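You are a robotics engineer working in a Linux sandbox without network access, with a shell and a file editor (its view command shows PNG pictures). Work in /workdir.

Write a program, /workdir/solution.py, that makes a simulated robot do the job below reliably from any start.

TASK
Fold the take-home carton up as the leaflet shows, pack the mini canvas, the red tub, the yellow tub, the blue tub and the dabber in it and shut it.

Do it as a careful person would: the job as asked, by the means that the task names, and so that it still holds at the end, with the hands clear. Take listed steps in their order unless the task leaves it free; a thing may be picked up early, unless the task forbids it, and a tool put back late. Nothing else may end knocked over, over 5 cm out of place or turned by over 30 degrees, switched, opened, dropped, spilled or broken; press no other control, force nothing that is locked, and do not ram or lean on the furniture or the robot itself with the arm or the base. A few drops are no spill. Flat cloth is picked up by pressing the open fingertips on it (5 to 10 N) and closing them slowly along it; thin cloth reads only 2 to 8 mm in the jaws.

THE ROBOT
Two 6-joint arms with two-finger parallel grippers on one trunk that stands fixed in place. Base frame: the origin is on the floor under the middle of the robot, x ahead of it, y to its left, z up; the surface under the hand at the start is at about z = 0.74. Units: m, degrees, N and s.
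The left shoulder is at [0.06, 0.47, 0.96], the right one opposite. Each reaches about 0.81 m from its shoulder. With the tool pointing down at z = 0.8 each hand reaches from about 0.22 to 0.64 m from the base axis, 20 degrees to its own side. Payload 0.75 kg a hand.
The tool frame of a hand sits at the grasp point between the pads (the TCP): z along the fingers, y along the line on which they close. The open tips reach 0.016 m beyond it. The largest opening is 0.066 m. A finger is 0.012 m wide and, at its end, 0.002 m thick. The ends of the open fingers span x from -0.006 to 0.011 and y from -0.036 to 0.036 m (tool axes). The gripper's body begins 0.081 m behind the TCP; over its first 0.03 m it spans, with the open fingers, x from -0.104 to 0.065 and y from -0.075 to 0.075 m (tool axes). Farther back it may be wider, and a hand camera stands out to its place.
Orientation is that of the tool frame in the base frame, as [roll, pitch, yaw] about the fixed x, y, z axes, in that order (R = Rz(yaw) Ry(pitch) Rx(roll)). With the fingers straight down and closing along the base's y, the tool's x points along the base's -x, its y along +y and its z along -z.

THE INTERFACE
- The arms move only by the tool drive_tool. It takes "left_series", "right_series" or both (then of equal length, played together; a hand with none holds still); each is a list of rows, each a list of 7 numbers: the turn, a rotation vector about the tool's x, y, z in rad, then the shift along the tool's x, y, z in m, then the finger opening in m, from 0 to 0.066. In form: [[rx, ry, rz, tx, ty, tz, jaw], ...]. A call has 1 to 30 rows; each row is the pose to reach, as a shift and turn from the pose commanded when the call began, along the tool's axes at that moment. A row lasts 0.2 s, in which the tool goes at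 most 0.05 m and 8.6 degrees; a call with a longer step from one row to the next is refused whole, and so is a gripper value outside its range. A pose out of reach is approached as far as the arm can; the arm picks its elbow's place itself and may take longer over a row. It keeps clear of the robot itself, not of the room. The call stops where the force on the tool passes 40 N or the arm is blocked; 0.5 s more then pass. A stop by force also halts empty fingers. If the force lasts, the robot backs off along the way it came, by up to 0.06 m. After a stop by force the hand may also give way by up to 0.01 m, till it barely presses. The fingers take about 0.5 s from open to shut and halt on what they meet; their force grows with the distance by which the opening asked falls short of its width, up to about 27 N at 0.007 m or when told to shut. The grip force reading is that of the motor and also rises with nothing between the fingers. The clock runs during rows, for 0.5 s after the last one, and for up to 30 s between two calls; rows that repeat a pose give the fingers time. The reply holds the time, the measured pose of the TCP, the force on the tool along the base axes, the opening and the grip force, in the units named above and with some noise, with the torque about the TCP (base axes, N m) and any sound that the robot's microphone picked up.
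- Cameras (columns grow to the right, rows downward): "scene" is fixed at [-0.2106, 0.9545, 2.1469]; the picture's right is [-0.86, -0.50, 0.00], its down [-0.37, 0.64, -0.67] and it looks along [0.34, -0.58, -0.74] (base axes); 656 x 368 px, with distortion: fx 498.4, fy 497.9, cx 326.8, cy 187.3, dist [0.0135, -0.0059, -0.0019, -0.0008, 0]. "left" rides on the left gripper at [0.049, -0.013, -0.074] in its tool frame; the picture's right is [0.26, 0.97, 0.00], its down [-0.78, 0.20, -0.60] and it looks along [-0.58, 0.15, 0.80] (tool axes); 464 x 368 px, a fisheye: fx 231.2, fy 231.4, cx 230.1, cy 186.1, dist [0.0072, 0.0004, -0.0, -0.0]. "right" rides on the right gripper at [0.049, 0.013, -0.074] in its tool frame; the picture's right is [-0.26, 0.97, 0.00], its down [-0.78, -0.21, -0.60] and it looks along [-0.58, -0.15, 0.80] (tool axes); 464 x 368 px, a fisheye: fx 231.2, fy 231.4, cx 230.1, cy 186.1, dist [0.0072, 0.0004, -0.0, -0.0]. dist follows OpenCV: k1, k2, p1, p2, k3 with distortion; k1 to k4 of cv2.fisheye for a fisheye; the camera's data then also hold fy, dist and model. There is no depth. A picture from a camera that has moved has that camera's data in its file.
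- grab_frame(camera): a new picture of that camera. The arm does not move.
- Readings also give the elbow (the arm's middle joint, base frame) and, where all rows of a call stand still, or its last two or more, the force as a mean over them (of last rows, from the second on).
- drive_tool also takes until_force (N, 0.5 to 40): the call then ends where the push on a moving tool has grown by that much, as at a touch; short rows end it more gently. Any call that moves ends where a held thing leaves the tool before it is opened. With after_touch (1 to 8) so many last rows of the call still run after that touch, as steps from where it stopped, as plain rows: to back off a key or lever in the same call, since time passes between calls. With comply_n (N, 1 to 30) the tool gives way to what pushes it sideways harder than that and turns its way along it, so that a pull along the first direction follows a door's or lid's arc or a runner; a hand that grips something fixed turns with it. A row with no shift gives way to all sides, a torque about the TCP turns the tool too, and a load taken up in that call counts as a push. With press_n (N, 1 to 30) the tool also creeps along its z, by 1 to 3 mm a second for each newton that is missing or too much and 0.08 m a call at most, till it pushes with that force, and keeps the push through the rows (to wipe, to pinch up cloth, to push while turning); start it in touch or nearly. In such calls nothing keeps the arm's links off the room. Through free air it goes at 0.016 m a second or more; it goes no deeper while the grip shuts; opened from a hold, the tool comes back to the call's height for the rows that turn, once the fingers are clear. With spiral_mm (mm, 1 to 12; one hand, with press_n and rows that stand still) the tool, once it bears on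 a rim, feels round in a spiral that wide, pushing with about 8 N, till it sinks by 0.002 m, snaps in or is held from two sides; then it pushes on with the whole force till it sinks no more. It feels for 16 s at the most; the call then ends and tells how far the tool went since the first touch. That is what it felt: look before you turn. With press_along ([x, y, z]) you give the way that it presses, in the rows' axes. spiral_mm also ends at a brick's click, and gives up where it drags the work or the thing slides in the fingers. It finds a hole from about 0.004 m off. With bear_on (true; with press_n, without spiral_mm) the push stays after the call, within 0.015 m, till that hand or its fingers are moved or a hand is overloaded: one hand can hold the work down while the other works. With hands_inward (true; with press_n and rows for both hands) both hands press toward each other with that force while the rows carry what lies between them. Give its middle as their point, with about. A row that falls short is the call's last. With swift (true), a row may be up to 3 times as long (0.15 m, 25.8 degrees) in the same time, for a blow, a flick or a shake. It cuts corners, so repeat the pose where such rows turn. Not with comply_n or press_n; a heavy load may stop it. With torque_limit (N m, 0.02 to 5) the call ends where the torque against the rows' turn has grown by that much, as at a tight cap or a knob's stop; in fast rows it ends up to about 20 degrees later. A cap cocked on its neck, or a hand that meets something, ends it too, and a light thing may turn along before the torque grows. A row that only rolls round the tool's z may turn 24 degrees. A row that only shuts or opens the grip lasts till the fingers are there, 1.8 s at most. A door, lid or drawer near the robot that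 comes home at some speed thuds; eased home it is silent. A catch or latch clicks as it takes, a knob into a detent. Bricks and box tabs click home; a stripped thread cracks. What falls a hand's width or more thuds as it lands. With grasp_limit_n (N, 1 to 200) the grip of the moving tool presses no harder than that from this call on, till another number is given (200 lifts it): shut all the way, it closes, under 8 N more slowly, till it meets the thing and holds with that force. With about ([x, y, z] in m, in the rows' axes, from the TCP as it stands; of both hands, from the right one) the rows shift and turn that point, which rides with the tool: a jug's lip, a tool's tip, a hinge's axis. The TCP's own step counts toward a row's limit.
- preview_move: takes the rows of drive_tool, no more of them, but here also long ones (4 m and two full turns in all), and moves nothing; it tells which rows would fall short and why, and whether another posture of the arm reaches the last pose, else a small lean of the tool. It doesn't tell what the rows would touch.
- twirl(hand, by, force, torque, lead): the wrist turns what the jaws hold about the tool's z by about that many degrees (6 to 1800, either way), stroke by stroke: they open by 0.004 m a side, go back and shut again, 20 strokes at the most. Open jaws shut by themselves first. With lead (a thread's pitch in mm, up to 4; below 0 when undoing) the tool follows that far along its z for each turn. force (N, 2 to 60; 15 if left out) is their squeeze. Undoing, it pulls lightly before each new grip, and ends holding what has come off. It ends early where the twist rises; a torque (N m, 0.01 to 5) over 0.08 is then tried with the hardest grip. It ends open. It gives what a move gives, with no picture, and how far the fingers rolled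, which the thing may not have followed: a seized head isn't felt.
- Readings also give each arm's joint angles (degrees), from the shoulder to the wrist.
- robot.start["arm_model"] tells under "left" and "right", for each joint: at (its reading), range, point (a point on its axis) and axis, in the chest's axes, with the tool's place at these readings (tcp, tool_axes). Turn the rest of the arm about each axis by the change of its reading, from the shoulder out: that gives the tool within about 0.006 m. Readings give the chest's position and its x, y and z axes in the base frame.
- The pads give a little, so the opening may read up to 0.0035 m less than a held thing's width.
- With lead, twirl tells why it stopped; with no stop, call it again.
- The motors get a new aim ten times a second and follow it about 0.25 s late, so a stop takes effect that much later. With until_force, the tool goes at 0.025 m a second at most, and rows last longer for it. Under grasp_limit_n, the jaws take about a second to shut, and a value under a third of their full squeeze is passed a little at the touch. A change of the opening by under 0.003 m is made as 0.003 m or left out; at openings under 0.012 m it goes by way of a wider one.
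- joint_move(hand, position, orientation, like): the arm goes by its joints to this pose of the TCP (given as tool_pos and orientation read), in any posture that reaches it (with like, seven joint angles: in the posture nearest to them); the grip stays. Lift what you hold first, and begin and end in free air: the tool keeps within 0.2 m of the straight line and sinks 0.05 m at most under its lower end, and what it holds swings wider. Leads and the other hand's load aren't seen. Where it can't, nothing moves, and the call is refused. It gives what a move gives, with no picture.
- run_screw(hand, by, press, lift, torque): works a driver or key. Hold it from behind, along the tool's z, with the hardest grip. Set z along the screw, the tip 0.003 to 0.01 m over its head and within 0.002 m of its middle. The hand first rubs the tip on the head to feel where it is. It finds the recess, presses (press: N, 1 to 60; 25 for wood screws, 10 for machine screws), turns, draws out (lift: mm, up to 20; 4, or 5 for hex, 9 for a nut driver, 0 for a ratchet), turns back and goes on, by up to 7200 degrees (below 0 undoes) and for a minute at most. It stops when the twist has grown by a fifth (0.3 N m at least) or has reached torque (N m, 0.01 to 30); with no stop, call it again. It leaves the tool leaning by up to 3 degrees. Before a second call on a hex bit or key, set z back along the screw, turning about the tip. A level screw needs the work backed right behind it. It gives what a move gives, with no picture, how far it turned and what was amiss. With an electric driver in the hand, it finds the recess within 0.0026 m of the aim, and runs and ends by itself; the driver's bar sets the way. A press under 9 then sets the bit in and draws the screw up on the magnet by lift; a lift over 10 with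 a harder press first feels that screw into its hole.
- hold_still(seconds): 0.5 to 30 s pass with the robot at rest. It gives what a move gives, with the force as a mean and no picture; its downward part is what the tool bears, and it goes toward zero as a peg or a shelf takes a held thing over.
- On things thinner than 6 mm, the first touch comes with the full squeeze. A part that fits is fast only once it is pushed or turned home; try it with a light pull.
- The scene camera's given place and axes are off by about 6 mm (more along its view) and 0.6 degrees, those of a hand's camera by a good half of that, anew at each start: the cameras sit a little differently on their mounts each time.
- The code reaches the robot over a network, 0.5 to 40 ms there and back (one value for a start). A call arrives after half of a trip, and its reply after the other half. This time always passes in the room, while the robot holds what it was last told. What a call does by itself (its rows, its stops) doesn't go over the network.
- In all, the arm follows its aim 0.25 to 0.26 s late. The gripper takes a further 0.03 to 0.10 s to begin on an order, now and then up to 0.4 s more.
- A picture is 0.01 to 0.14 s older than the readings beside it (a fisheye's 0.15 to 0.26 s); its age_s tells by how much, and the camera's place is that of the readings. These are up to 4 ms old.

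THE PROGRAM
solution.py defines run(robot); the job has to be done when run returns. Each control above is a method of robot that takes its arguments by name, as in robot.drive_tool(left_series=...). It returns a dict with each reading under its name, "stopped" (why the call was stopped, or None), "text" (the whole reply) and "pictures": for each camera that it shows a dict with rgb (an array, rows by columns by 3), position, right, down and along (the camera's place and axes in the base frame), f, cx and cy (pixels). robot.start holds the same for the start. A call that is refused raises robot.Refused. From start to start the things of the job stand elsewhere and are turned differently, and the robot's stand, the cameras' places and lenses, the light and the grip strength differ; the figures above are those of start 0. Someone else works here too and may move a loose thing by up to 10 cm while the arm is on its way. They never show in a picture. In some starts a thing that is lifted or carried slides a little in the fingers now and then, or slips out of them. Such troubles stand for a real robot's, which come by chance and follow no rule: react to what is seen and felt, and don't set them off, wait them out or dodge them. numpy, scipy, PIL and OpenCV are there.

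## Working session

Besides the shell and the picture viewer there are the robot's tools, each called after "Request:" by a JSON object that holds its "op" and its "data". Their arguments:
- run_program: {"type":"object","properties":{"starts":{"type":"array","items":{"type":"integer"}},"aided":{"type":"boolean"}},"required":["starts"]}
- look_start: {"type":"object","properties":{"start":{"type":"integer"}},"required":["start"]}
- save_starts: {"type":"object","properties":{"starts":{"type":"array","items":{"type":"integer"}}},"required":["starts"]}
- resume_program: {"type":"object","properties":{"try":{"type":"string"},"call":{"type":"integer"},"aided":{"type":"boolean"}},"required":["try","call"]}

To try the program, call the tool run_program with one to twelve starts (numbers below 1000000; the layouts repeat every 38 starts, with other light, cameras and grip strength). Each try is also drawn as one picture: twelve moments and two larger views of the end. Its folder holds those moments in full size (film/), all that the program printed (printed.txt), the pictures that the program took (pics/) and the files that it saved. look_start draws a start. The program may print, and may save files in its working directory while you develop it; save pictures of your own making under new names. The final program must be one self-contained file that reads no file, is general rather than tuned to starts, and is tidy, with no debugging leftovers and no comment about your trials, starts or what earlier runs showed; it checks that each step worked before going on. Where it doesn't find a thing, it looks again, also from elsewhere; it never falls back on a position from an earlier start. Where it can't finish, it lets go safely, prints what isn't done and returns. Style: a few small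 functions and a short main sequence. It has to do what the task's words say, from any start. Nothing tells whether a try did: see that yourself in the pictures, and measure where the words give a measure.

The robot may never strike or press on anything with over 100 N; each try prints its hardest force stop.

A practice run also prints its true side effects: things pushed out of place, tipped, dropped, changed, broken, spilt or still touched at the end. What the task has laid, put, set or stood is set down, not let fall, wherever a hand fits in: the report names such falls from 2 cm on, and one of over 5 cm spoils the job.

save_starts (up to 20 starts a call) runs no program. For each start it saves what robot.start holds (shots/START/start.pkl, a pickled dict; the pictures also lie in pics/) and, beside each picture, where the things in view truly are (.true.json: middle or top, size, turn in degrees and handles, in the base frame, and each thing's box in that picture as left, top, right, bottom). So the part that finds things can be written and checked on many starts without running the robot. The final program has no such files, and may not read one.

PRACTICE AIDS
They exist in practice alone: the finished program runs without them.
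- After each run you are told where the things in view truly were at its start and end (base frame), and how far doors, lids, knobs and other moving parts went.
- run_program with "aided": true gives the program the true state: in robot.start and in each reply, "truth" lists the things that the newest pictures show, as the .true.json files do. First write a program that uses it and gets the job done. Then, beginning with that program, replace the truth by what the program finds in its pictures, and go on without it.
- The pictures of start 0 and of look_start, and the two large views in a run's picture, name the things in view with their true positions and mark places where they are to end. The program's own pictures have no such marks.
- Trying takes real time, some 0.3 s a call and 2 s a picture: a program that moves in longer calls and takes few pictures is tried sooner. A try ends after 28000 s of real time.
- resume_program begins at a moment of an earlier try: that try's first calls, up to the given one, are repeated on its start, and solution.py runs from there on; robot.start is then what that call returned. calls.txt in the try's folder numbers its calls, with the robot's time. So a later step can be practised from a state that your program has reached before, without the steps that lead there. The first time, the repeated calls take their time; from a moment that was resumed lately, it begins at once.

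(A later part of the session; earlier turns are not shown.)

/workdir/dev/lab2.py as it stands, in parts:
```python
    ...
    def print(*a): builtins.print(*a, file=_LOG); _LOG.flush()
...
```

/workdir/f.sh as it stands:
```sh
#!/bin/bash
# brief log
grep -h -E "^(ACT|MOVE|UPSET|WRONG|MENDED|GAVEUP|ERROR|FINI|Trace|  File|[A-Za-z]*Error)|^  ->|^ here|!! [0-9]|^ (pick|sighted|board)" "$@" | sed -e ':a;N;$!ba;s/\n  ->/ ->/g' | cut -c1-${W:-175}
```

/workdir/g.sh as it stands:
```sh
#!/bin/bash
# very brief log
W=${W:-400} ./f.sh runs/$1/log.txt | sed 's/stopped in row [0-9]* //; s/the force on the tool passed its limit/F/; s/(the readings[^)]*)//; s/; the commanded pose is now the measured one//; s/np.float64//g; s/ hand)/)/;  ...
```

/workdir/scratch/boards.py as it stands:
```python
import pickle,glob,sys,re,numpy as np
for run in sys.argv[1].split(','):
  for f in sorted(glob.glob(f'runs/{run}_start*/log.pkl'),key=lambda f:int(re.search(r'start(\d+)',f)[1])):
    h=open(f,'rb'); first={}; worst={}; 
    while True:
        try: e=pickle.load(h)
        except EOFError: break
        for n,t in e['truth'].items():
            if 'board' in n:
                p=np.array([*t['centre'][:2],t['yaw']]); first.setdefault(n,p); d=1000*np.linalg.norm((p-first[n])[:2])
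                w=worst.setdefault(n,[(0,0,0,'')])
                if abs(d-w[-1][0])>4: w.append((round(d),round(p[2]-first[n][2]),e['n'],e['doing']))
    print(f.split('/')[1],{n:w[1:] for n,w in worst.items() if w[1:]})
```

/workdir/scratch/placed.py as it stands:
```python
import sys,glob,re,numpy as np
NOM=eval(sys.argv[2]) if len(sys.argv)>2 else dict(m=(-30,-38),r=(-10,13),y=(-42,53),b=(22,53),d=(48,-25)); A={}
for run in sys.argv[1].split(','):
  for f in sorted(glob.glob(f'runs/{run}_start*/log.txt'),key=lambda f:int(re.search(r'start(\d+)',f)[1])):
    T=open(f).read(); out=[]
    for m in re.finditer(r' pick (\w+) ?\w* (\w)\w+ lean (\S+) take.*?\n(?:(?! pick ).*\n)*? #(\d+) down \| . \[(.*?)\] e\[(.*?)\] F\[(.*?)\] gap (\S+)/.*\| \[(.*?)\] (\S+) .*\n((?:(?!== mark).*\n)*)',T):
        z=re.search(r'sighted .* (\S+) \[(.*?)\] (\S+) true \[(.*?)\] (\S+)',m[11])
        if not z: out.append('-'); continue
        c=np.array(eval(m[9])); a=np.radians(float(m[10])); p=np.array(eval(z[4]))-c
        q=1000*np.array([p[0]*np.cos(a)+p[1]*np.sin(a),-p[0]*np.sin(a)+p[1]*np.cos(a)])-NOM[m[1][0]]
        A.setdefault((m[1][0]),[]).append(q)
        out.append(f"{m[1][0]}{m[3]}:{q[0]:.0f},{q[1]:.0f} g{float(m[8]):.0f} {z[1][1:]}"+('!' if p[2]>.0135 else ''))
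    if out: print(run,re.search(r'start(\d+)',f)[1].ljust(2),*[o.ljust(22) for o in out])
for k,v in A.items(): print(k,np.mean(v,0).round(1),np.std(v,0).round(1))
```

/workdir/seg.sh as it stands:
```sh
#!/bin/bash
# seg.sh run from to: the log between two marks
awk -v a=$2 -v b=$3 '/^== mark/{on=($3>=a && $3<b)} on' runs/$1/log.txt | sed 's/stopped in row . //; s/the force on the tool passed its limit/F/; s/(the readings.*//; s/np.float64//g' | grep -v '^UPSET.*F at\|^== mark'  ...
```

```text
truly, at the start (base frame, m): take-home carton middle [0.378, -0.072, 0.741], turned 6.0 degrees; mini canvas middle [0.502, -0.435, 0.754], turned -124.0 degrees; take-home carton inside top [0.378, -0.07, 0.743], turned 6.0 degrees; red tub middle [0.416, 0.445, 0.756], turned -112.0 degrees; yellow tub middle [0.483, 0.418, 0.756], turned -72.0 degrees; blue tub middle [0.549, 0.391, 0.756], turned -32.0 degrees; dabber middle [0.41, -0.366, 0.754], turned -34.0 degrees; take-home carton left side middle [0.263, -0.084, 0.741], turned to -0.0 degrees (shut 90.0, open 0.0); take-home carton front wall middle [0.391, -0.192, 0.741], turned to -0.0 degrees (shut 90.0, open 0.0); take-home carton left front ear middle [0.276, -0.206, 0.741], turned to -0.0 degrees (shut 90.0, open 0.0); take-home carton wall top middle [0.394, -0.219, 0.741], turned to -0.0 degrees (shut 90.0, open 0.0); take-home carton inner wall middle [0.397, -0.246, 0.741], turned to 0.0 degrees (shut 90.0, open 0.0); take-home carton back wall middle [0.366, 0.048, 0.741], turned to -0.0 degrees (shut 90.0, open 0.0); take-home carton left back ear middle [0.251, 0.036, 0.741], turned to 0.0 degrees (shut 90.0, open 0.0); take-home carton right side middle [0.493, -0.06, 0.741], turned to 0.0 degrees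 (shut 90.0, open 0.0); take-home carton lid flap middle [0.342, 0.274, 0.741], turned to 0.0 degrees (shut 90.0, open 0.0)
truly, at the end (base frame, m): take-home carton middle [0.371, -0.093, 0.741], turned 0.0 degrees; take-home carton inside top [0.371, -0.091, 0.743], turned 0.0 degrees; take-home carton wall top middle [0.37, -0.186, 0.79], turned to 79.9 degrees (shut 90.0, open 0.0); take-home carton left front ear middle [0.308, -0.186, 0.766], turned to 89.6 degrees (shut 90.0, open 0.0); take-home carton front wall middle [0.37, -0.189, 0.766], turned to 89.5 degrees (shut 90.0, open 0.0); take-home carton inner wall middle [0.37, -0.182, 0.767], turned to 99.1 degrees (shut 90.0, open 0.0); canvas board middle [0.452, -0.401, 0.749], turned -124.0 degrees; tub board middle [0.493, 0.422, 0.749], turned -112.0 degrees; take-home carton lid middle [0.371, -0.086, 0.786], turned to 93.9 degrees (shut 90.0, open 0.0); take-home carton left side middle [0.279, -0.093, 0.766], turned to 89.5 degrees (shut 90.0, open 0.0); take-home carton left lid wing middle [0.285, -0.089, 0.767], turned to 94.6 degrees (shut 90.0, open 0.0); take-home carton right side middle [0.462, -0.093, 0.766], turned to 89.5 degrees (shut 90.0, open 0.0); take-home carton back wall middle [0.371, 0.005, 0.766], turned to 88.2 degrees (shut 90.0, open 0.0); take-home carton left back ear middle [0.306, 0.0, 0.766], turned to 90.4 degrees (shut 90.0, open 0.0)
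truly, parts that move: take-home carton left side turns from 90 (shut) to 0 (open) degrees: -0 at the start, -0 to 140.4 on the way, 89.5 at the end; take-home carton front wall turns from 90 (shut) to 0 (open) degrees: -0 at the start, -0 to 92.1 on the way, 89.5 at the end; take-home carton left front ear turns from 90 (shut) to 0 (open) degrees: -0 at the start, -12.3 to 137.3 on the way, 89.6 at the end; take-home carton wall top turns from 90 (shut) to 0 (open) degrees: -0 at the start, -0 to 99.1 on the way, 79.9 at the end; take-home carton inner wall turns from 90 (shut) to 0 (open) degrees: 0 at the start, 0 to 109.1 on the way, 99.1 at the end; take-home carton back wall turns from 90 (shut) to 0 (open) degrees: -0 at the start, -1.1 to 90.8 on the way, 88.2 at the end; take-home carton left back ear turns from 90 (shut) to 0 (open) degrees: 0 at the start, -12.3 to 172 on the way, 90.4 at the end; take-home carton right side turns from 90 (shut) to 0 (open) degrees: 0 at the start, 0 to 137.6 on the way, 89.5 at the end

start 171: the program ran to its end; ended at 865 s after 659 calls; force stops 0; side effects: none; picture: runs/064_start171/film.png
truly, at the start (base frame, m): take-home carton middle [0.436, -0.06, 0.741], turned -1.0 degrees; mini canvas middle [0.614, -0.393, 0.754], turned -74.0 degrees; take-home carton inside top [0.436, -0.059, 0.743], turned -1.0 degrees; red tub middle [0.341, 0.364, 0.756], turned -64.0 degrees; yellow tub middle [0.406, 0.395, 0.756], turned -24.0 degrees; blue tub middle [0.471, 0.427, 0.756], turned 16.0 degrees; dabber middle [0.502, -0.42, 0.754], turned 16.0 degrees; take-home carton left lid wing middle [0.333, 0.18, 0.741], turned to 0.0 degrees (shut 90.0, open 0.0); take-home carton lid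 middle [0.439, 0.176, 0.741], turned to 0.0 degrees (shut 90.0, open 0.0); take-home carton lid flap middle [0.44, 0.287, 0.741], turned to 0.0 degrees (shut 90.0, open 0.0); take-home carton left side middle [0.32, -0.059, 0.741], turned to 0.0 degrees (shut 90.0, open 0.0); take-home carton left back ear middle [0.322, 0.061, 0.741], turned to 0.0 degrees (shut 90.0, open 0.0); take-home carton right lid wing middle [0.545, 0.178, 0.741], turned to 0.0 degrees (shut 90.0, open 0.0); tub board middle [0.41, 0.406, 0.749], turned -64.0 degrees; take-home carton back wall middle [0.437, 0.06, 0.741], turned to -0.0 degrees (shut 90.0, open 0.0); take-home carton left front ear middle [0.319, -0.182, 0.741], turned to -0.0 degrees (shut 90.0, open 0.0)
truly, at the end (base frame, m): take-home carton middle [0.374, -0.088, 0.741], turned 1.0 degrees; take-home carton inside top [0.374, -0.087, 0.743], turned 1.0 degrees; take-home carton wall top middle [0.375, -0.182, 0.79], turned to 83.7 degrees (shut 90.0, open 0.0); take-home carton left front ear middle [0.313, -0.183, 0.766], turned to 89.6 degrees (shut 90.0, open 0.0); tub board middle [0.41, 0.406, 0.749], turned -64.0 degrees; take-home carton front wall middle [0.375, -0.185, 0.766], turned to 89.4 degrees (shut 90.0, open 0.0); take-home carton inner wall middle [0.375, -0.178, 0.767], turned to 95.4 degrees (shut 90.0, open 0.0); take-home carton lid middle [0.374, -0.081, 0.786], turned to 94.5 degrees (shut 90.0, open 0.0); take-home carton left side middle [0.282, -0.09, 0.766], turned to 89.6 degrees (shut 90.0, open 0.0); take-home carton left lid wing middle [0.288, -0.085, 0.767], turned to 94.4 degrees (shut 90.0, open 0.0); canvas board middle [0.556, -0.41, 0.749], turned -74.0 degrees; take-home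 carton right side middle [0.466, -0.087, 0.766], turned to 89.6 degrees (shut 90.0, open 0.0); take-home carton back wall middle [0.372, 0.009, 0.766], turned to 87.5 degrees (shut 90.0, open 0.0); take-home carton left back ear middle [0.308, 0.004, 0.766], turned to 89.5 degrees (shut 90.0, open 0.0)
truly, parts that move: take-home carton left lid wing turns from 90 (shut) to 0 (open) degrees: 0 at the start, 0 to 172 on the way, 94.4 at the end; take-home carton lid turns from 90 (shut) to 0 (open) degrees: 0 at the start, -2 to 94.6 on the way, 94.5 at the end; take-home carton lid flap turns from 90 (shut) to 0 (open) degrees: 0 at the start, 0 to 120.5 on the way, 85.2 at the end; take-home carton left side turns from 90 (shut) to 0 (open) degrees: 0 at the start, 0 to 140.9 on the way, 89.6 at the end; take-home carton left back ear turns from 90 (shut) to 0 (open) degrees: 0 at the start, -13.3 to 172 on the way, 89.5 at the end; take-home carton right lid wing turns from 90 (shut) to 0 (open) degrees: 0 at the start, 0 to 172 on the way, 95.5 at the end; take-home carton back wall turns from 90 (shut) to 0 (open) degrees: -0 at the start, -0.6 to 90.8 on the way, 87.5 at the end; take-home carton left front ear turns from 90 (shut) to 0 (open) degrees: -0 at the start, -13.3 to 137.4 on the way, 89.6 at the end

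start 172: the program ran to its end; ended at 1012 s after 781 calls; force stops 0; side effects: none; picture: runs/064_start172/film.png
truly, at the start (base frame, m): take-home carton middle [0.429, -0.052, 0.741], turned -5.0 degrees; mini canvas middle [0.413, -0.37, 0.754], turned 53.0 degrees; take-home carton inside top [0.429, -0.05, 0.743], turned -5.0 degrees; red tub middle [0.611, 0.451, 0.756], turned 101.0 degrees; yellow tub middle [0.54, 0.437, 0.756], turned 141.0 degrees; blue tub middle [0.469, 0.423, 0.756], turned -179.0 degrees; dabber middle [0.502, -0.443, 0.754], turned 143.0 degrees; take-home carton lid flap middle [0.461, 0.294, 0.741], turned to 0.0 degrees (shut 90.0, open 0.0); take-home carton lid middle [0.451, 0.183, 0.741], turned to 0.0 degrees (shut 90.0, open 0.0); take-home carton left lid wing middle [0.346, 0.196, 0.741], turned to 0.0 degrees (shut 90.0, open 0.0); take-home carton right lid wing middle [0.556, 0.177, 0.741], turned to 0.0 degrees (shut 90.0, open 0.0); take-home carton left front ear middle [0.303, -0.163, 0.741], turned to -0.0 degrees (shut 90.0, open 0.0); take-home carton left side middle [0.314, -0.041, 0.741], turned to 0.0 degrees (shut 90.0, open 0.0); take-home carton back wall middle [0.44, 0.068, 0.741], turned to -0.0 degrees (shut 90.0, open 0.0); take-home carton front wall middle [0.418, -0.172, 0.741], turned to -0.0 degrees (shut 90.0, open 0.0); tub board middle [0.534, 0.428, 0.749], turned 101.0 degrees
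truly, at the end (base frame, m): take-home carton middle [0.368, -0.087, 0.741], turned 1.0 degrees; take-home carton inside top [0.368, -0.085, 0.743], turned 1.0 degrees; take-home carton wall top middle [0.369, -0.18, 0.79], turned to 81.6 degrees (shut 90.0, open 0.0); take-home carton front wall middle [0.369, -0.183, 0.766], turned to 89.5 degrees (shut 90.0, open 0.0); take-home carton inner wall middle [0.369, -0.176, 0.767], turned to 97.4 degrees (shut 90.0, open 0.0); canvas board middle [0.461, -0.406, 0.749], turned 53.0 degrees; take-home carton lid middle [0.368, -0.08, 0.786], turned to 94.5 degrees (shut 90.0, open 0.0); tub board middle [0.534, 0.428, 0.749], turned 101.0 degrees; take-home carton left side middle [0.276, -0.088, 0.766], turned to 89.6 degrees (shut 90.0, open 0.0); take-home carton left lid wing middle [0.282, -0.083, 0.767], turned to 94.9 degrees (shut 90.0, open 0.0); take-home carton right side middle [0.46, -0.085, 0.766], turned to 89.6 degrees (shut 90.0, open 0.0); take-home carton back wall middle [0.367, 0.011, 0.766], turned to 87.5 degrees (shut 90.0, open 0.0); take-home carton left back ear middle [0.302, 0.006, 0.766], turned to 89.5 degrees (shut 90.0, open 0.0)
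truly, parts that move: take-home carton lid flap turns from 90 (shut) to 0 (open) degrees: 0 at the start, -0.1 to 121.7 on the way, 85.2 at the end; take-home carton lid turns from 90 (shut) to 0 (open) degrees: 0 at the start, -2.1 to 94.6 on the way, 94.5 at the end; take-home carton left lid wing turns from 90 (shut) to 0 (open) degrees: 0 at the start, 0 to 172 on the way, 94.9 at the end; take-home carton right lid wing turns from 90 (shut) to 0 (open) degrees: 0 at the start, 0 to 172 on the way, 95.9 at the end; take-home carton left front ear turns from 90 (shut) to 0 (open) degrees: -0 at the start, -11.8 to 139.3 on the way, 89.6 at the end; take-home carton left side turns from 90 (shut) to 0 (open) degrees: 0 at the start, 0 to 140.2 on the way, 89.6 at the end; take-home carton back wall turns from 90 (shut) to 0 (open) degrees: -0 at the start, -0.1 to 90.9 on the way, 87.5 at the end; take-home carton front wall turns from 90 (shut) to 0 (open) degrees: -0 at the start, -0 to 93.9 on the way, 89.5 at the end
```

```bash
cd /workdir; cp -r src old/src_064; cat > scratch/sum.sh <<'E'
#!/bin/bash
cd /workdir
for r in runs/$1_start*; do echo "== $r fin=$(grep -c FINISHED $r/log.txt) $(tail -3 $r/log.txt | grep -o 'mark [0-9]*') $(grep -c '^MOVE' $r/log.txt) moves; $(grep '^ACT' $r/log.txt | awk '{k=$2"-"$3; if($3=="tub"||$3=="canvas")k=$2"-"$4; c[k]++} END{for(k in c) if(c[k]>1) printf "%s×%d ",k,c[k]}')"; awk '/^ACT|^MOVE/{a=$0} /^UPSET|thud|^GAVEUP|^ERROR|^REFUSED/{print "   " a " :: " $0}' $r/log.txt | cut -c1-150; done
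E
chmod +x scratch/sum.sh; scratch/sum.sh 064; python3 scratch/boards.py 064; python3 scratch/placed.py 064 | tail -30
```

```text
== runs/064_start152 fin=1 mark 649 3 moves; 
== runs/064_start153 fin=1 mark 706 6 moves; fearR-fold_ear×2 
== runs/064_start158 fin=1 mark 679 6 moves; 
== runs/064_start165 fin=1 mark 655 3 moves; 
== runs/064_start166 fin=1 mark 719 5 moves; wingL-lift×2 
   ACT wingL lift 2.6 :: UPSET 431 a pose was out of reach
== runs/064_start167 fin=1 mark 671 5 moves; yellow-pick×2 
== runs/064_start168 fin=1 mark 788 7 moves; wingR-lift×4 fearR-fold_ear×2 
   ACT wingR lift 3.7 :: UPSET 361 stopped in row 12 (right hand): the force on the tool passed its limit at 40 N (the readings are from after the sto
   ACT wingR lift 3.6 :: UPSET 384 stopped in row 3 (right hand): the force on the tool passed its limit at 40 N (the readings are from after the stop
   ACT wingR lift 0.9 :: UPSET 407 stopped in row 15 (right hand): the force on the tool passed its limit at 40 N (the readings are from after the sto
== runs/064_start169 fin=1 mark 707 5 moves; blue-pick×2 sideR-lift×2 
   ACT sideR lift 1.6 :: UPSET 21 stopped in row 16 (left hand): the force on the tool passed its limit at 40 N (the readings are from after the stop)
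== runs/064_start170 fin=1 mark 888 6 moves; wingL-lift×7 
   ACT wingL lift 1.9 :: UPSET 385 a pose was out of reach
== runs/064_start171 fin=1 mark 657 5 moves; 
== runs/064_start172 fin=1 mark 779 6 moves; front-lift×2 wingL-lift×3 
   ACT wingL lift 2.4 :: UPSET 434 a pose was out of reach
== runs/064_start180 fin=1 mark 721 8 moves; flap-lift×2 
064_start152 {'canvas board': [(6, 0, 576, 'search')]}
064_start153 {}
064_start158 {}
064_start165 {}
064_start166 {}
064_start167 {}
064_start168 {'tub board': [(30, 3, 550, 'lift')]}
064_start169 {}
064_start170 {}
064_start171 {}
064_start172 {}
064_start180 {}
064 152 m0:-5,-2 g49 .68       r-27:11,4 g35 .54      y-15:1,6 g35 .51       b15:19,3 g35 .56       d0:1,6 g16 .58        
064 153 m0:2,6 g49 .67         r-27:8,17 g35 .52      y-15:-4,11 g35 .49     b-15:21,9 g35 .53      d0:1,-10 g16 .65      
064 158 m0:2,-3 g50 .67        r-27:12,14 g35 .51     y-15:-4,6 g35 .51      b-15:19,2 g35 .53      d0:1,3 g16 .46        
064 165 m0:-6,3 g49 .67        r-27:10,9 g35 .56      y-15:-2,8 g35 .54      b-27:21,7 g35 .54      d0:-2,-2 g16 .61      
064 166 m0:-3,-6 g49 .67       r-27:11,10 g35 .53     y-15:-5,8 g35 .49      b-27:18,9 g35 .52      d0:1,-8 g16 .72       
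064 167 m0:-6,2 g49 .70        r-27:8,12 g35 .52      y-15:-2,9 g35 .51      b-15:23,10 g35 .48     d0:-3,-6 g16 .65      
064 168 m0:-7,2 g50 .70        r-27:16,11 g35 .53     y-15:1,6 g35 .50       b-15:29,2 g35 .54      d0:4,-7 g16 .65       
064 169 m0:-10,3 g49 .67       r-27:8,10 g35 .53      y-15:1,7 g35 .51       b-15:21,5 g35 .52      d0:-3,-8 g16 .67      
064 170 m0:-5,3 g50 .70        r-27:8,12 g35 .53      y-15:-4,6 g35 .51      b-15:18,5 g35 .53      d0:1,8 g16 .52        
064 171 m0:-2,3 g49 .70        r-27:13,7 g35 .53      y-15:1,6 g35 .50       b-15:20,6 g35 .52      d0:1,-7 g16 .64       
064 172 m0:-5,4 g49 .69        r-27:10,14 g35 .52     y-15:-7,7 g35 .51      b-15:21,9 g35 .51      d0:-2,-5 g16 .70      
064 180 m0:-4,-4 g50 .69       r27:12,3 g35 .53       y-15:0,4 g35 .52       b-27:26,14 g34 .46     d15:0,-14 g16 .63     
m [-4.2  0.9] [3.3 3.5]
r [10.5 10.3] [2.3 3.9]
y [-2.   7.1] [2.7 1.7]
b [21.4  6.6] [3.2 3.5]
d [ 0.  -4.2] [2.2 6.3]
```

```bash
cd /workdir && ./g.sh 064_start170 | sed -n '/wingR lay/,/flap lift/p'; W=200 ./seg.sh 064_start170 392 480 | cut -c1-170 | head -70
```

```text
wingR lay 6.8 -> 377 t=524 [.374 -.124] 2 top=90(79) wingR=99(96)
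wingL lift 1.9
 !! 385 left hand out of reach: row 2 (row 2: the arm would meet the robot's body; short by .005 m and 0.0 degrees)
UPSET 385 a pose was out of reach -> 392 t=543 [.372 -.123] 1 top=90(79) inner=90(100)
 here -0.2
MOVE carry [0.39 -.155] -11 -> 402 t=562 [ .388 -.152] -11 top=89(79) inner=90(100)
wingL lift 4.0 -> 441 t=610 [.389 -.154] -11 top=90(79)
wingL lift 4.5 -> 482 t=660 [.387 -.153] -10 top=90(79)
wingL lift 4.5 -> 519 t=705 [.387 -.153] -10 top=90(79)
wingL lift 4.7 -> 560 t=753 [.384 -.153] -10 top=90(80)
wingL lift 4.6 -> 600 t=802 [.382 -.151] -10 top=90(80)
wingL lift 2.2 -> 636 t=844 [.381 -.152] -10 wingL=48(48)
wingL lay 10.5 -> 655 t=868 [.382 -.152] -9 top=90(80) wingL=95(95)
flap lift 5.7 -> 701 t=920 [.377 -.151] -10 flap=48(46)
 here -0.2; (0,0,0) 3.8 (-1,0,0) 0.8 (0,-1,0) 2.2 (0,0,-1) 4.0 (-1,0,-1) 3.9 (0,-1,-1) 4.3
MOVE carry [ 0.39  -0.155] -11
 stances sideR r along 20 lean 8 tilt 0 side 1 score 13.9;
 see 394 r 0.82 0.82x189 top+10 inner-9
 see 402 lr 0.85 0.86x34 0.85x243 top+10 inner-10
  -> 402 t=562 [ 0.388 -0.152] -11 top=89(79) inner=90(100)
ACT wingL lift 4.0
 stances wingL l along 220 lean 16 tilt -7 side 1 score 4.0; wingL r along 190 lean -30 tilt 0 side -1 score 6.6;
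 see 405 lr 0.86 0.84x83 0.86x266 inner-10
 see 410 l 0.84 0.84x82 inner-10
 see 413 l 0.82 0.82x66 inner-10
 #416 edge /19 | l [-94 214  6] e[2 -1 1] F[-17  3 10] gap 64.7/9 | hold 29 | | [0.386, -0.153, 0.742] -11.0 0
 #417 up /19 | l [-94 213 13] e[1 -2 -5] F[-18  4 -10] gap 64.7/9 | hold 29 | wingL=10 | [0.386, -0.153, 0.742] -11.0 0
 #418 up 30 0.8 6 /19 | l [-47 228 44] e[43 13 17] F[0 -1 -5] gap 62.1/0 | hold 30 | wingL=0 | [0.386, -0.153, 0.742] -11.0 0
 see 422 l 0.80 0.80x68 inner-10
 #425 edge /19 | l [-94 216  6] e[3 1 1] F[-22  9 14] gap 65.3/10 | hold 30 | | [0.386, -0.153, 0.742] -11.0 0
 #426 up /19 | l [-93 216 12] e[2 0 -6] F[-21  5 -10] gap 65.5/11 | hold 30 | wingL=8 | [0.386, -0.153, 0.742] -11.0 0
 #427 up 29 1.0 7 /19 | l [-44 228 45] e[46 13 18] F[-0 0 -4] gap 62.1/0 | hold 32 | wingL=0 | [0.385, -0.153, 0.742] -11.0 0
 see 431 l 0.82 0.82x68 inner-10
 #434 edge /19 | l [-94 215  6] e[3 -0 1] F[-26 10 14] gap 65.8/10 | hold 29 | | [0.385, -0.153, 0.742] -11.0 0
 #435 up /19 | l [-93 215 11] e[2 -0 -6] F[-20  4 -10] gap 65.8/11 | hold 32 | wingL=7 | [0.386, -0.153, 0.742] -11.0 0
 #436 up 29 1.1 7 /19 | l [-39 230 47] e[51 15 20] F[-2 3 -5] gap 62.3/0 | hold 33 | wingL=0 | [0.386, -0.154, 0.742] -11.0 0
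 see 441 lr 0.89 0.93x108 0.89x355 top+11
  -> 441 t=610 [ 0.389 -0.154] -11 top=90(79)
ACT wingL lift 4.5
 stances wingL l along 220 lean 0 tilt -7 side 1 score 14.8; wingL r along 190 lean -30 tilt 0 side -1 score 4.5;
 see 444 lr 0.88 0.87x70 0.88x247 inner-10
 see 449 l 0.85 0.85x71 inner-10
 see 452 l 0.83 0.83x62 inner-10
 #456 edge /18 | l [-94 219  5] e[2 -1 1] F[-24 11 12] gap 64.4/8 | hold 27 | | [0.386, -0.154, 0.742] -11.0 0
 #457 up /18 | l [-93 219 10] e[2 -1 -5] F[-18  6 -10] gap 64.7/9 | hold 28 | wingL=8 | [0.386, -0.154, 0.742] -11.0 0
 #458 up 29 0.9 7 /18 | l [-52 228 39] e[38 9 14] F[-2 1 -4] gap 62.1/0 | hold 30 | wingL=0 | [0.386, -0.154, 0.742] -11.0 0
 see 462 l 0.81 0.81x61 inner-10
 #466 edge /18 | l [-94 219  5] e[2 -1 1] F[-22  8 13] gap 65.0/10 | hold 31 | | [0.386, -0.154, 0.742] -11.0 0
 #467 up /18 | l [-94 219  9] e[1 -1 -7] F[-21  6 -9] gap 65.0/10 | hold 29 | wingL=6 | [0.386, -0.154, 0.742] -11.0 0
 #468 up 28 1.3 9 /18 | l [-47 229 41] e[44 10 18] F[-1 1 -4] gap 62.1/0 | hold 31 | wingL=0 | [0.386, -0.154, 0.742] -11.0 0
 see 471 l 0.86 0.86x64 inner-10
 #475 edge /18 | l [-93 218  5] e[3 -2 1] F[-22  6 15] gap 65.5/11 | hold 32 | | [0.386, -0.154, 0.742] -11.0 0
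 #476 up /18 | l [-93 218  9] e[2 -2 -7] F[-21  6 -9] gap 65.0/10 | hold 33 | wingL=7 | [0.386, -0.154, 0.742] -11.0 0
 #477 up 28 1.2 8 /18 | l [-44 231 42] e[47 12 18] F[-1 2 -4] gap 62.1/0 | hold 34 | wingL=0 | [0.382, -0.153, 0.742] -10.0 0
 see 482 lr 0.85 0.92x88 0.85x329 top+11
  -> 482 t=660 [ 0.387 -0.153] -10 top=90(79)
```

```bash
cd /workdir && ./g.sh 064_start168 | sed -n '/roll_front/,/raise_back/p'; W=200 ./seg.sh 064_start168 345 410 | cut -c1-190 | head -50
```

```text
front roll_front 10.2
 !! 321 (right): the held thing left the tool; 
 !! 339 heard: click, click -> 344 t=499 [.457 -.111] 25 front=90(90) top=90(80) inner=91(99) sideL=89(89) fearL=90(90) sideR=89(8
wingR lift 3.7
UPSET 361 (right): F at 40 N -> 368 t=526 [.455 -.109] 26 top=90(80) inner=90(99)
wingR lift 3.6
UPSET 384 (right): F at 40 N -> 391 t=554 [.456 -.106] 28 top=90(80) inner=90(99)
 here 0.9
wingR lift 0.9
UPSET 407 (right): F at 40 N -> 414 t=588 [.454 -.101] 28 top=89(80) inner=90(99)
wingR lift 3.1 -> 461 t=643 [.464 -.089] 33 wingR=51(50)
wingR lay 4.7 -> 480 t=668 [.466 -0.09 ] 33 wingR=94(96)
 here 0.4
MOVE carry [0.4 -.175] -1 -> 490 t=684 [ 0.4 -.171] -1 top=90(80) inner=90(99)
wingL lift 4.1 -> 528 t=726 [.401 -.174] -1 wingL=50(50)
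wingL lay 11.1 -> 547 t=748 [.401 -.174] -1 wingL=95(95)
flap lift 5.7 -> 585 t=790 [.401 -.174] -1 flap=45(48)
flap lay 6.0 -> 603 t=814 [.399 -.172] -1 flap=65(65)
 here -40.0
MOVE carry [0.38 -.125] -10 -> 613 t=830 [ .385 -.118] -10 top=90(80) inner=90(99)
back lift_lid 6.1 -> 630 t=850 [0.38 -0.12] -12 top=90(80) inner=90(99) back=8(nan) flap=59(62)
 here -1.0
MOVE carry [0.38 -.105] 10 -> 640 t=868 [ .382 -.098] 10 top=91(80) inner=92(99)
back raise_back 9.7 -> 656 t=893 [.381 -.096] 9 top=89(80) inner=90(99) back=33(nan) flap=68(65)
ACT wingR lift 3.6
 stances wingR l along 220 lean 0 tilt -7 side -1 score 8.1; wingR r along 190 lean 15 tilt 15 side 1 score 3.6;
 see 371 lr 0.85 0.85x111 0.85x280 
 see 375 l 0.84 0.84x103 
 see 378 l 0.83 0.83x81 
 #382 edge /17 | l [95 221  5] e[-1 1 1] F[18 3 7] gap 64.4/8 | hold 35 | | [0.453, -0.107, 0.742] 26.0 0
 #383 up /17 | l [93 226 13] e[-2 5 -2] F[23 -7 -6] gap 64.7/9 | hold 40 | wingR=12 | [0.455, -0.105, 0.742] 27.0 0
 see 391 lr 0.84 0.92x158 0.84x321 top+10 inner-9
  -> 391 t=554 [ 0.456 -0.106] 28 top=90(80) inner=90(99)
 here 0.9; (0,0,0) -3.8 (0,-1,0) -5.1 (0,-1,1) 2.7 (0,-2,1) 2.9 (0,-2,0) -14.9 (-1,-2,1) -5.8 (1,-2,1) 2.0 (0,-2,2) -10.5 (0,-3,1) 2.5 (-1,-2,0) -3.2
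ACT wingR lift 0.9
 stances wingR l along 220 lean 0 tilt -7 side 1 score 5.3; wingR r along 205 lean 30 tilt 15 side -1 score 3.2;
 see 394 lr 0.86 0.78x131 0.86x245 
 see 399 l 0.78 0.78x120 
 see 402 l 0.77 0.77x92 
 #406 edge /16 | l [95 220  5] e[-1 -0 1] F[10 5 2] gap 64.4/8 | hold 36 | wingR=-0 | [0.455, -0.102, 0.742] 28.0 0
 see 414 lr 0.86 0.90x159 0.86x320 top+9 inner-9
  -> 414 t=588 [ 0.454 -0.101] 28 top=89(80) inner=90(99)
```

```bash
cd /workdir && W=200 ./seg.sh 064_start170 482 636 | cut -c1-150 | grep -v "^ see\|up 2[0-9] "; cat scratch/lifts.py; grep "board" runs/064_start170/log.txt | head -1
```

```text
ACT wingL lift 4.5
 stances wingL l along 220 lean 8 tilt -7 side 1 score 4.5; wingL r along 190 lean -30 tilt 0 side -1 score 6.4;
 #495 edge /16 | l [-94 215  5] e[2 -0 1] F[-19  8 12] gap 64.1/7 | hold 26 | | [0.383, -0.153, 0.742] -10.0 0
 #496 up /16 | l [-94 214 11] e[2 -1 -5] F[-14  3 -10] gap 64.7/9 | hold 29 | wingL=8 | [0.383, -0.153, 0.742] -10.0 0
 #503 edge /16 | l [-94 214  5] e[2 -1 1] F[-21  8 11] gap 64.1/7 | hold 27 | | [0.383, -0.153, 0.742] -10.0 0
 #504 up /16 | l [-94 214 12] e[2 -1 -5] F[-15  2 -9] gap 64.7/8 | hold 30 | wingL=9 | [0.383, -0.153, 0.742] -10.0 0
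 #505 up 30 0.8 5 /16 | l [-53 225 39] e[38 10 14] F[0 1 -5] gap 62.1/0 | hold 30 | wingL=0 | [0.383, -0.153, 0.742] -10.0 0
 #512 edge /16 | l [-94 214  5] e[2 -1 1] F[-19  6 12] gap 64.7/9 | hold 28 | | [0.383, -0.153, 0.742] -10.0 0
 #513 up /16 | l [-94 214 11] e[1 -1 -5] F[-18  5 -9] gap 64.7/8 | hold 29 | wingL=9 | [0.383, -0.153, 0.742] -10.0 0
 #514 up 30 1.0 7 /16 | l [-50 225 39] e[40 10 14] F[1 1 -5] gap 62.1/0 | hold 30 | wingL=0 | [0.383, -0.153, 0.742] -10.0 0
  -> 519 t=705 [ 0.387 -0.153] -10 top=90(79)
ACT wingL lift 4.7
 stances wingL l along 220 lean 16 tilt -7 side 1 score 4.7; wingL r along 190 lean -30 tilt 0 side -1 score 6.4;
 #534 edge /20 | l [-94 213  5] e[2 -3 1] F[-17  5 11] gap 64.7/8 | hold 31 | | [0.383, -0.153, 0.742] -10.0 0
 #535 up /20 | l [-94 213 12] e[1 -3 -4] F[-19  4 -10] gap 64.7/8 | hold 33 | wingL=10 | [0.383, -0.153, 0.742] -10.0 0
 #536 up 30 0.7 5 /20 | l [-48 227 41] e[43 12 15] F[-2 2 -5] gap 62.1/0 | hold 35 | wingL=0 | [0.38, -0.153, 0.742] -10.0 0
 #544 edge /20 | l [-94 214  6] e[2 -1 1] F[-21  7 12] gap 64.7/10 | hold 33 | | [0.38, -0.153, 0.742] -10.0 0
 #545 up /20 | l [-93 214 12] e[2 -2 -5] F[-20  3 -10] gap 65.5/11 | hold 33 | wingL=9 | [0.38, -0.153, 0.742] -10.0 0
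 #546 up 30 0.7 5 /20 | l [-43 229 42] e[47 14 16] F[-1 1 -4] gap 62.1/0 | hold 34 | wingL=0 | [0.38, -0.153, 0.742] -10.0 0
 #553 edge /20 | l [-93 214  6] e[3 -1 1] F[-26 11 13] gap 65.5/11 | hold 32 | | [0.38, -0.153, 0.742] -10.0 0
 #554 up /20 | l [-93 215 11] e[2 -1 -6] F[-24  4 -10] gap 65.5/11 | hold 33 | wingL=8 | [0.381, -0.153, 0.742] -10.0 0
  -> 560 t=753 [ 0.384 -0.153] -10 top=90(80)
ACT wingL lift 4.6
 stances wingL l along 220 lean 8 tilt -7 side 1 score 4.6; wingL r along 190 lean -30 tilt 0 side -1 score 6.3;
 #575 edge /16 | l [-94 215  5] e[2 0 1] F[-25 12 12] gap 64.4/9 | hold 26 | | [0.38, -0.153, 0.742] -10.0 0
 #576 up /16 | l [-94 215 10] e[2 0 -6] F[-18  3 -9] gap 65.3/11 | hold 29 | wingL=7 | [0.38, -0.153, 0.742] -10.0 0
 #584 edge /16 | l [-94 214  5] e[3 -1 1] F[-21  7 10] gap 64.7/9 | hold 29 | | [0.38, -0.153, 0.742] -10.0 0
 #585 up /16 | l [-93 213 10] e[2 -2 -6] F[-19  3 -9] gap 65.5/11 | hold 28 | wingL=8 | [0.38, -0.153, 0.742] -10.0 0
 #593 edge /16 | l [-94 214  5] e[3 -1 1] F[-26 10 12] gap 65.0/10 | hold 30 | | [0.379, -0.152, 0.742] -10.0 0
 #594 up /16 | l [-93 214 11] e[2 -1 -5] F[-20  4 -8] gap 65.3/10 | hold 30 | wingL=8 | [0.379, -0.152, 0.742] -10.0 0
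 #595 up 30 0.8 6 /16 | l [-48 223 40] e[42 9 15] F[1 2 -3] gap 62.1/0 | hold 32 | wingL=1 | [0.378, -0.152, 0.742] -10.0 0
  -> 600 t=802 [ 0.382 -0.151] -10 top=90(80)
ACT wingL lift 2.2
 stances wingL l along 220 lean 0 tilt -7 side -1 score 2.2; wingL r along 190 lean -30 tilt 0 side -1 score 6.5;
 #615 edge /17 | l [-95 219  4] e[2 -1 1] F[-16  5 12] gap 64.1/7 | hold 28 | | [0.377, -0.152, 0.742] -10.0 0
 #616 up /17 | l [-94 219 12] e[1 -1 -4] F[-17  5 -9] gap 64.4/8 | hold 28 | wingL=11 | [0.377, -0.152, 0.742] -10.0 0
 #617 up 31 0.7 5 /17 | l [-92 219 20] e[0 -0 -5] F[-16  5 -8] gap 64.1/7 | hold 28 | wingL=24 | [0.377, -0.152, 0.742] -10.0 0
 #618 up 42 1.5 6 /17 | l [-78 218 36] e[9 -2 4] F[-10  2 -2] gap 63.2/3 | hold 29 | wingL=58 | [0.377, -0.152, 0.742] -10.0 0
 #625 edge /17 | l [-85 220 10] e[4 0 -2] F[-10  5  4] gap 62.6/2 | hold 29 | wingL=36 | [0.377, -0.152, 0.742] -10.0 0
 #626 up /17 | l [-82 220 12] e[4 0 -4] F[-7 2 -3] gap 62.6/2 | hold 29 | wingL=42 | [0.377, -0.152, 0.742] -10.0 0
 #627 up 54 0.1 1 /17 | l [-75 221 20] e[3 1 -4] F[-4 -1 -9] gap 62.6/2 | hold 28 | wingL=57 | [0.377, -0.152, 0.742] -10.0 0
 #628 up 71 0.0 0 /17 | l [-67 220 28] e[1 -0 -2] F[-13  9 -2] gap 62.6/3 | hold 28 | wingL=72 | [0.377, -0.152, 0.742] -10.0 0
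 #629 up 88 0.0 0 /17 | l [-60 219 30] e[-2 -1 -3] F[-14 10  2] gap 62.9/3 | hold 29 | wingL=82 | [0.377, -0.152, 0.742] -10.0 0
 #630 up 98 0.4 3 /17 | l [-56 219 30] e[-3 -0 -3] F[-15 10  3] gap 62.9/3 | hold 28 | wingL=90 | [0.377, -0.152, 0.742] -10.0 0
  -> 636 t=844 [ 0.381 -0.152] -10 wingL=48(48)
import re,sys,glob
run=sys.argv[1]
for f in sorted(glob.glob(f'runs/{run}_start*/log.txt'),key=lambda f:int(re.search(r'start(\d+)',f)[1])):
    k=re.search(r'start(\d+)',f)[1]; name=None; out=[]; cur=None; ang={}
    for l in open(f):
        if l.startswith(('ACT','MOVE')):
            w=l.split(); name=w[1] if w[2]=='lift' else None
            if name: out.append([name,'',[]])
        if not name: continue
        if l.startswith(' stances'): out[-1][1]=re.search(r'lean (-?\d+) tilt -?\d+ side (-?\d)',l).expand(r'\1/\2')
        for n,v in re.findall(r'(\w+)=(-?\d+)',l) if l.startswith(' #') else []: ang[n]=int(v)
        m=re.match(r' #\d+ (edge|up) ?(\d*).*?e\[ *(-?\d+) +(-?\d+) +(-?\d+)\]',l)
        if m:
            a=ang.get(name,0)
            if m[1]=='edge': out[-1][2].append([a,int(m[5]),[]])
            else: out[-1][2][-1][2].append(a)
        if l.startswith('UPSET'): out[-1][2].append('UP')
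    print('==',k)
    for n,s,t in out:
        if len(sys.argv)>2 and n not in sys.argv[2:]: continue
        print('  ',n,s,' | '.join(x if x=='UP' else f"{x[0]}(z{x[1]}):"+','.join(map(str,x[2][:3]+x[2][3:][-1:])) for x in t))
 board 0.73 [0.5   0.422] 156 edge 0.262
```

```bash
cd /workdir && python3 scratch/lifts.py 064 | tail -80
```

```text
   wingL 0/1 0(z-4):19,50,67 | 44(z-2):50,61,73,92
   flap 0/1 0(z0):16,34,42 | 17(z0):25,52,60,88
== 165
   sideR 0/1 0(z1):16,3 | 3(z1):25,42,49 | 21(z0):32,48,64,97
   sideL 0/-1 0(z-4):18,38,46 | 20(z0):29,44,58,96
   front 0/-1 0(z1):9,2,2 | 2(z0):10,18,23 | 5(z-1):8,23,37,86
   wingR -8/-1 0(z1):15,32,38 | 17(z2):27,44,60,96
   wingL 0/-1 0(z3):11,23,38 | 15(z1):19,35,54,94
   flap 0/1 0(z-1):13,32,40 | 15(z-1):23,47,62,88
== 166
   sideR 0/1 0(z2):20,34,42 | 18(z0):27,44,59,97
   sideL 0/-1 0(z0):16,8,8 | 8(z0):16,33,51,94
   front 0/-1 0(z1):8,1,1 | 1(z1):8,22,28 | 8(z0):14,27,41,91
   wingR 0/-1 0(z1):12,0 | 0(z2):13,24,34 | 13(z2):20,37,51,95
   wingL 0/1 0(z2):8,0 | 0(z1):11,0 | 0(z2):10,24,9 | UP
   wingL 8/-1 9(z1):11,27,42,94
   flap 0/1 0(z0):11,28,45 | 12(z-2):16,63,66,89
== 167
   sideR 0/1 0(z1):18,33,41 | 17(z1):24,41,59,97
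   sideL 0/-1 0(z-2):19,38,47 | 20(z0):32,48,59,96
   front 0/-1 0(z0):7,19,24 | 7(z0):11,26,38,88
   wingR 0/-1 0(z1):8,0 | 0(z1):6,13,20 | 4(z1):10,19,32,86
   wingL 0/1 0(z-4):18,40,73 | 42(z-3):49,61,74,91
   flap 0/1 0(z-1):14,33,40 | 17(z-1):24,43,69,88
== 168
   sideR 0/1 0(z2):16,33,40 | 16(z2):23,40,56,98
   sideL 0/-1 0(z-1):19,38,46 | 20(z0):26,45,64,94
   front 0/-1 0(z1):7,9,12 | 0(z1):0,14,29,77
   wingR 0/-1 0(z2): | UP
   wingR 0/-1 0(z1):12 | UP
   wingR 0/1 0(z1): | UP
   wingR -8/-1 0(z1):11,0 | 0(z2):12,27,34 | 12(z3):19,34,51,93
   wingL 0/1 0(z-3):14,34,46 | 18(z-2):23,43,55,92
   flap 0/1 0(z1):11,29,36 | 9(z0):14,34,44,88
== 169
   sideR 16/1 0(z1): | UP
   sideR 8/1 0(z1):0 | 0(z0):16,37,41 | 20(z1):29,45,60,95
   sideL 0/-1 0(z0):14,35,42 | 17(z0):24,43,60,97
   front 0/-1 0(z0):9,21,4 | 4(z-1):10,22,36,91
   wingR 0/-1 0(z1):15,30,34 | 14(z1):20,36,54,96
   wingL 0/1 0(z3):0 | 0(z1):7,21,7 | 7(z1):7,23,36,98
   flap 0/1 0(z-1):15,33,41 | 11(z-1):15,33,62,88
== 170
   sideR 0/1 0(z1):17,36,41 | 21(z3):27,41,58,99
   sideL 0/-1 0(z-4):20,40,48 | 24(z0):35,50,58,96
   front 0/-1 0(z0):8,21,28 | 8(z-1):14,28,42,91
   wingR 0/-1 0(z0):13,24,10 | 8(z1):16,32,50,96
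   wingL 0/1 UP
   wingL 16/1 0(z1):10,0 | 0(z1):8,0 | 0(z1):7,0
   wingL 0/1 0(z1):8,0 | 0(z1):6,0 | 0(z1):7,0
   wingL 8/1 0(z1):8,0 | 0(z1):9,0 | 0(z1):9,0
   wingL 16/1 0(z1):10,0 | 0(z1):9,0 | 0(z1):8,0
   wingL 8/1 0(z1):7,0 | 0(z1):8,0 | 0(z1):8,1
   wingL 0/-1 1(z1):11,24,58 | 36(z-2):42,57,72,90
   flap 0/1 0(z3):0 | 0(z0):8,25,35 | 11(z0):15,34,65,84
== 171
   sideR 0/1 0(z1):18,37,42 | 19(z3):27,42,58,94
   sideL 0/-1 0(z-3):19,39,46 | 19(z0):29,44,58,96
   front 0/-1 0(z0):8,22,28 | 9(z0):15,27,42,91
   wingR 0/-1 0(z2):18,32,35 | 15(z1):27,40,59,94
   wingL 0/1 0(z2):12,24,45 | 20(z1):28,44,60,93
   flap 0/1 0(z0):15,33,40 | 16(z0):24,43,60,90
== 172
   sideR 0/1 0(z1):0 | 0(z1):19,34,41 | 18(z0):26,42,58,96
   sideL 0/-1 0(z-4):20,40,47 | 23(z0):34,48,57,94
   front 0/-1 0(z0):8,1,1 | 1(z0):7,0,0 | 0(z-1):4,16,22
   front 0/-1 2(z1):6,20,36,85
   wingR 0/-1 0(z1):12,25,37 | 14(z1):20,40,54,96
   wingL 0/1 UP
   wingL 16/1 0(z1):10,0 | 0(z1):9,0 | 0(z1):8,1
   wingL 0/1 1(z1):9,20,68,78 | 44(z-5):50,62,76,92
   flap 0/1 0(z2):0 | 0(z0):10,30,41 | 12(z-1):12,38,79,84
== 180
   sideR 16/1 0(z1):13,28,38 | 16(z1):27,44,58,95
   sideL 0/1 0(z-4):20,39,46 | 20(z0):26,42,57,94
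   front 0/-1 0(z1):6,0,0 | 0(z1):0,5,21,80
   wingR -8/-1 0(z2):0 | 0(z2):14,25,39 | 16(z2):23,39,60,91
   wingL 8/-1 0(z-4):19,49,82 | 53(z-5):59,69,79,87
   flap 0/1 0(z-4):21,70,70 | 48(z-1):53,62,74,96
   flap 0/1 76(z3):82,84,94,128
```

```bash
cd /workdir && for r in 056 057 058 063 064; do python3 scratch/lifts.py $r; done > scratch/alllifts.txt; python3 - <<'E'
import re,collections
S=collections.defaultdict(lambda:[0,0]); per=collections.defaultdict(list)
for l in open('/workdir/scratch/alllifts.txt'):
    if l.startswith('=='): k=l.split()[1]; continue
    m=re.match(r'\s+(\w+) (-?\d+)/(-?\d) (.*)',l)
    if not m: continue
    for i,t in enumerate(m[4].split(' | ')):
        mm=re.match(r'(-?\d+)\(z(-?\d+)\):([-\d,]+)',t)
        if not mm or int(mm[1])>1: continue
        a=[int(x) for x in mm[3].split(',')]
        ok=max(a)>=19 or (len(a)>1 and a[-1]>=4)
        z=int(mm[2]); zc='over' if z<=-2 else 'table'
        S[m[1],m[3],zc][0]+=ok; S[m[1],m[3],zc][1]+=1
        if zc=='table': S['try',i,m[1]][0]+=ok; S['try',i,m[1]][1]+=1; S['z',z][0]+=ok; S['z',z][1]+=1; S['lean',m[2]][0]+=ok; S['lean',m[2]][1]+=1
for k in sorted(S,key=str): print(k,S[k],round(S[k][0]/S[k][1],2))
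E
```

```text
('flap', '1', 'over') [1, 1] 1.0
('flap', '1', 'table') [59, 62] 0.95
('front', '-1', 'over') [4, 6] 0.67
('front', '-1', 'table') [53, 91] 0.58
('front', '1', 'table') [1, 1] 1.0
('lean', '-16') [2, 3] 0.67
('lean', '-8') [6, 19] 0.32
('lean', '0') [237, 328] 0.72
('lean', '16') [2, 18] 0.11
('lean', '8') [12, 25] 0.48
('sideL', '-1', 'over') [28, 28] 1.0
('sideL', '-1', 'table') [9, 11] 0.82
('sideL', '1', 'over') [19, 20] 0.95
('sideL', '1', 'table') [2, 4] 0.5
('sideR', '-1', 'table') [4, 5] 0.8
('sideR', '1', 'table') [52, 71] 0.73
('try', 0, 'flap') [56, 59] 0.95
('try', 0, 'front') [30, 61] 0.49
('try', 0, 'sideL') [10, 13] 0.77
('try', 0, 'sideR') [47, 63] 0.75
('try', 0, 'wingL') [20, 37] 0.54
('try', 0, 'wingR') [45, 65] 0.69
('try', 1, 'flap') [3, 3] 1.0
('try', 1, 'front') [19, 25] 0.76
('try', 1, 'sideL') [1, 2] 0.5
('try', 1, 'sideR') [9, 11] 0.82
('try', 1, 'wingL') [1, 13] 0.08
('try', 1, 'wingR') [11, 17] 0.65
('try', 2, 'front') [5, 6] 0.83
('try', 2, 'sideR') [0, 2] 0.0
('try', 2, 'wingL') [1, 11] 0.09
('try', 2, 'wingR') [1, 5] 0.2
('wingL', '-1', 'over') [11, 12] 0.92
('wingL', '-1', 'table') [7, 17] 0.41
('wingL', '1', 'over') [23, 25] 0.92
('wingL', '1', 'table') [15, 44] 0.34
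('wingR', '-1', 'table') [53, 82] 0.65
('wingR', '1', 'table') [4, 5] 0.8
('z', -1) [24, 28] 0.86
('z', 0) [84, 113] 0.74
('z', 1) [89, 156] 0.57
('z', 2) [50, 74] 0.68
('z', 3) [10, 16] 0.62
('z', 4) [2, 4] 0.5
('z', 5) [0, 2] 0.0
```

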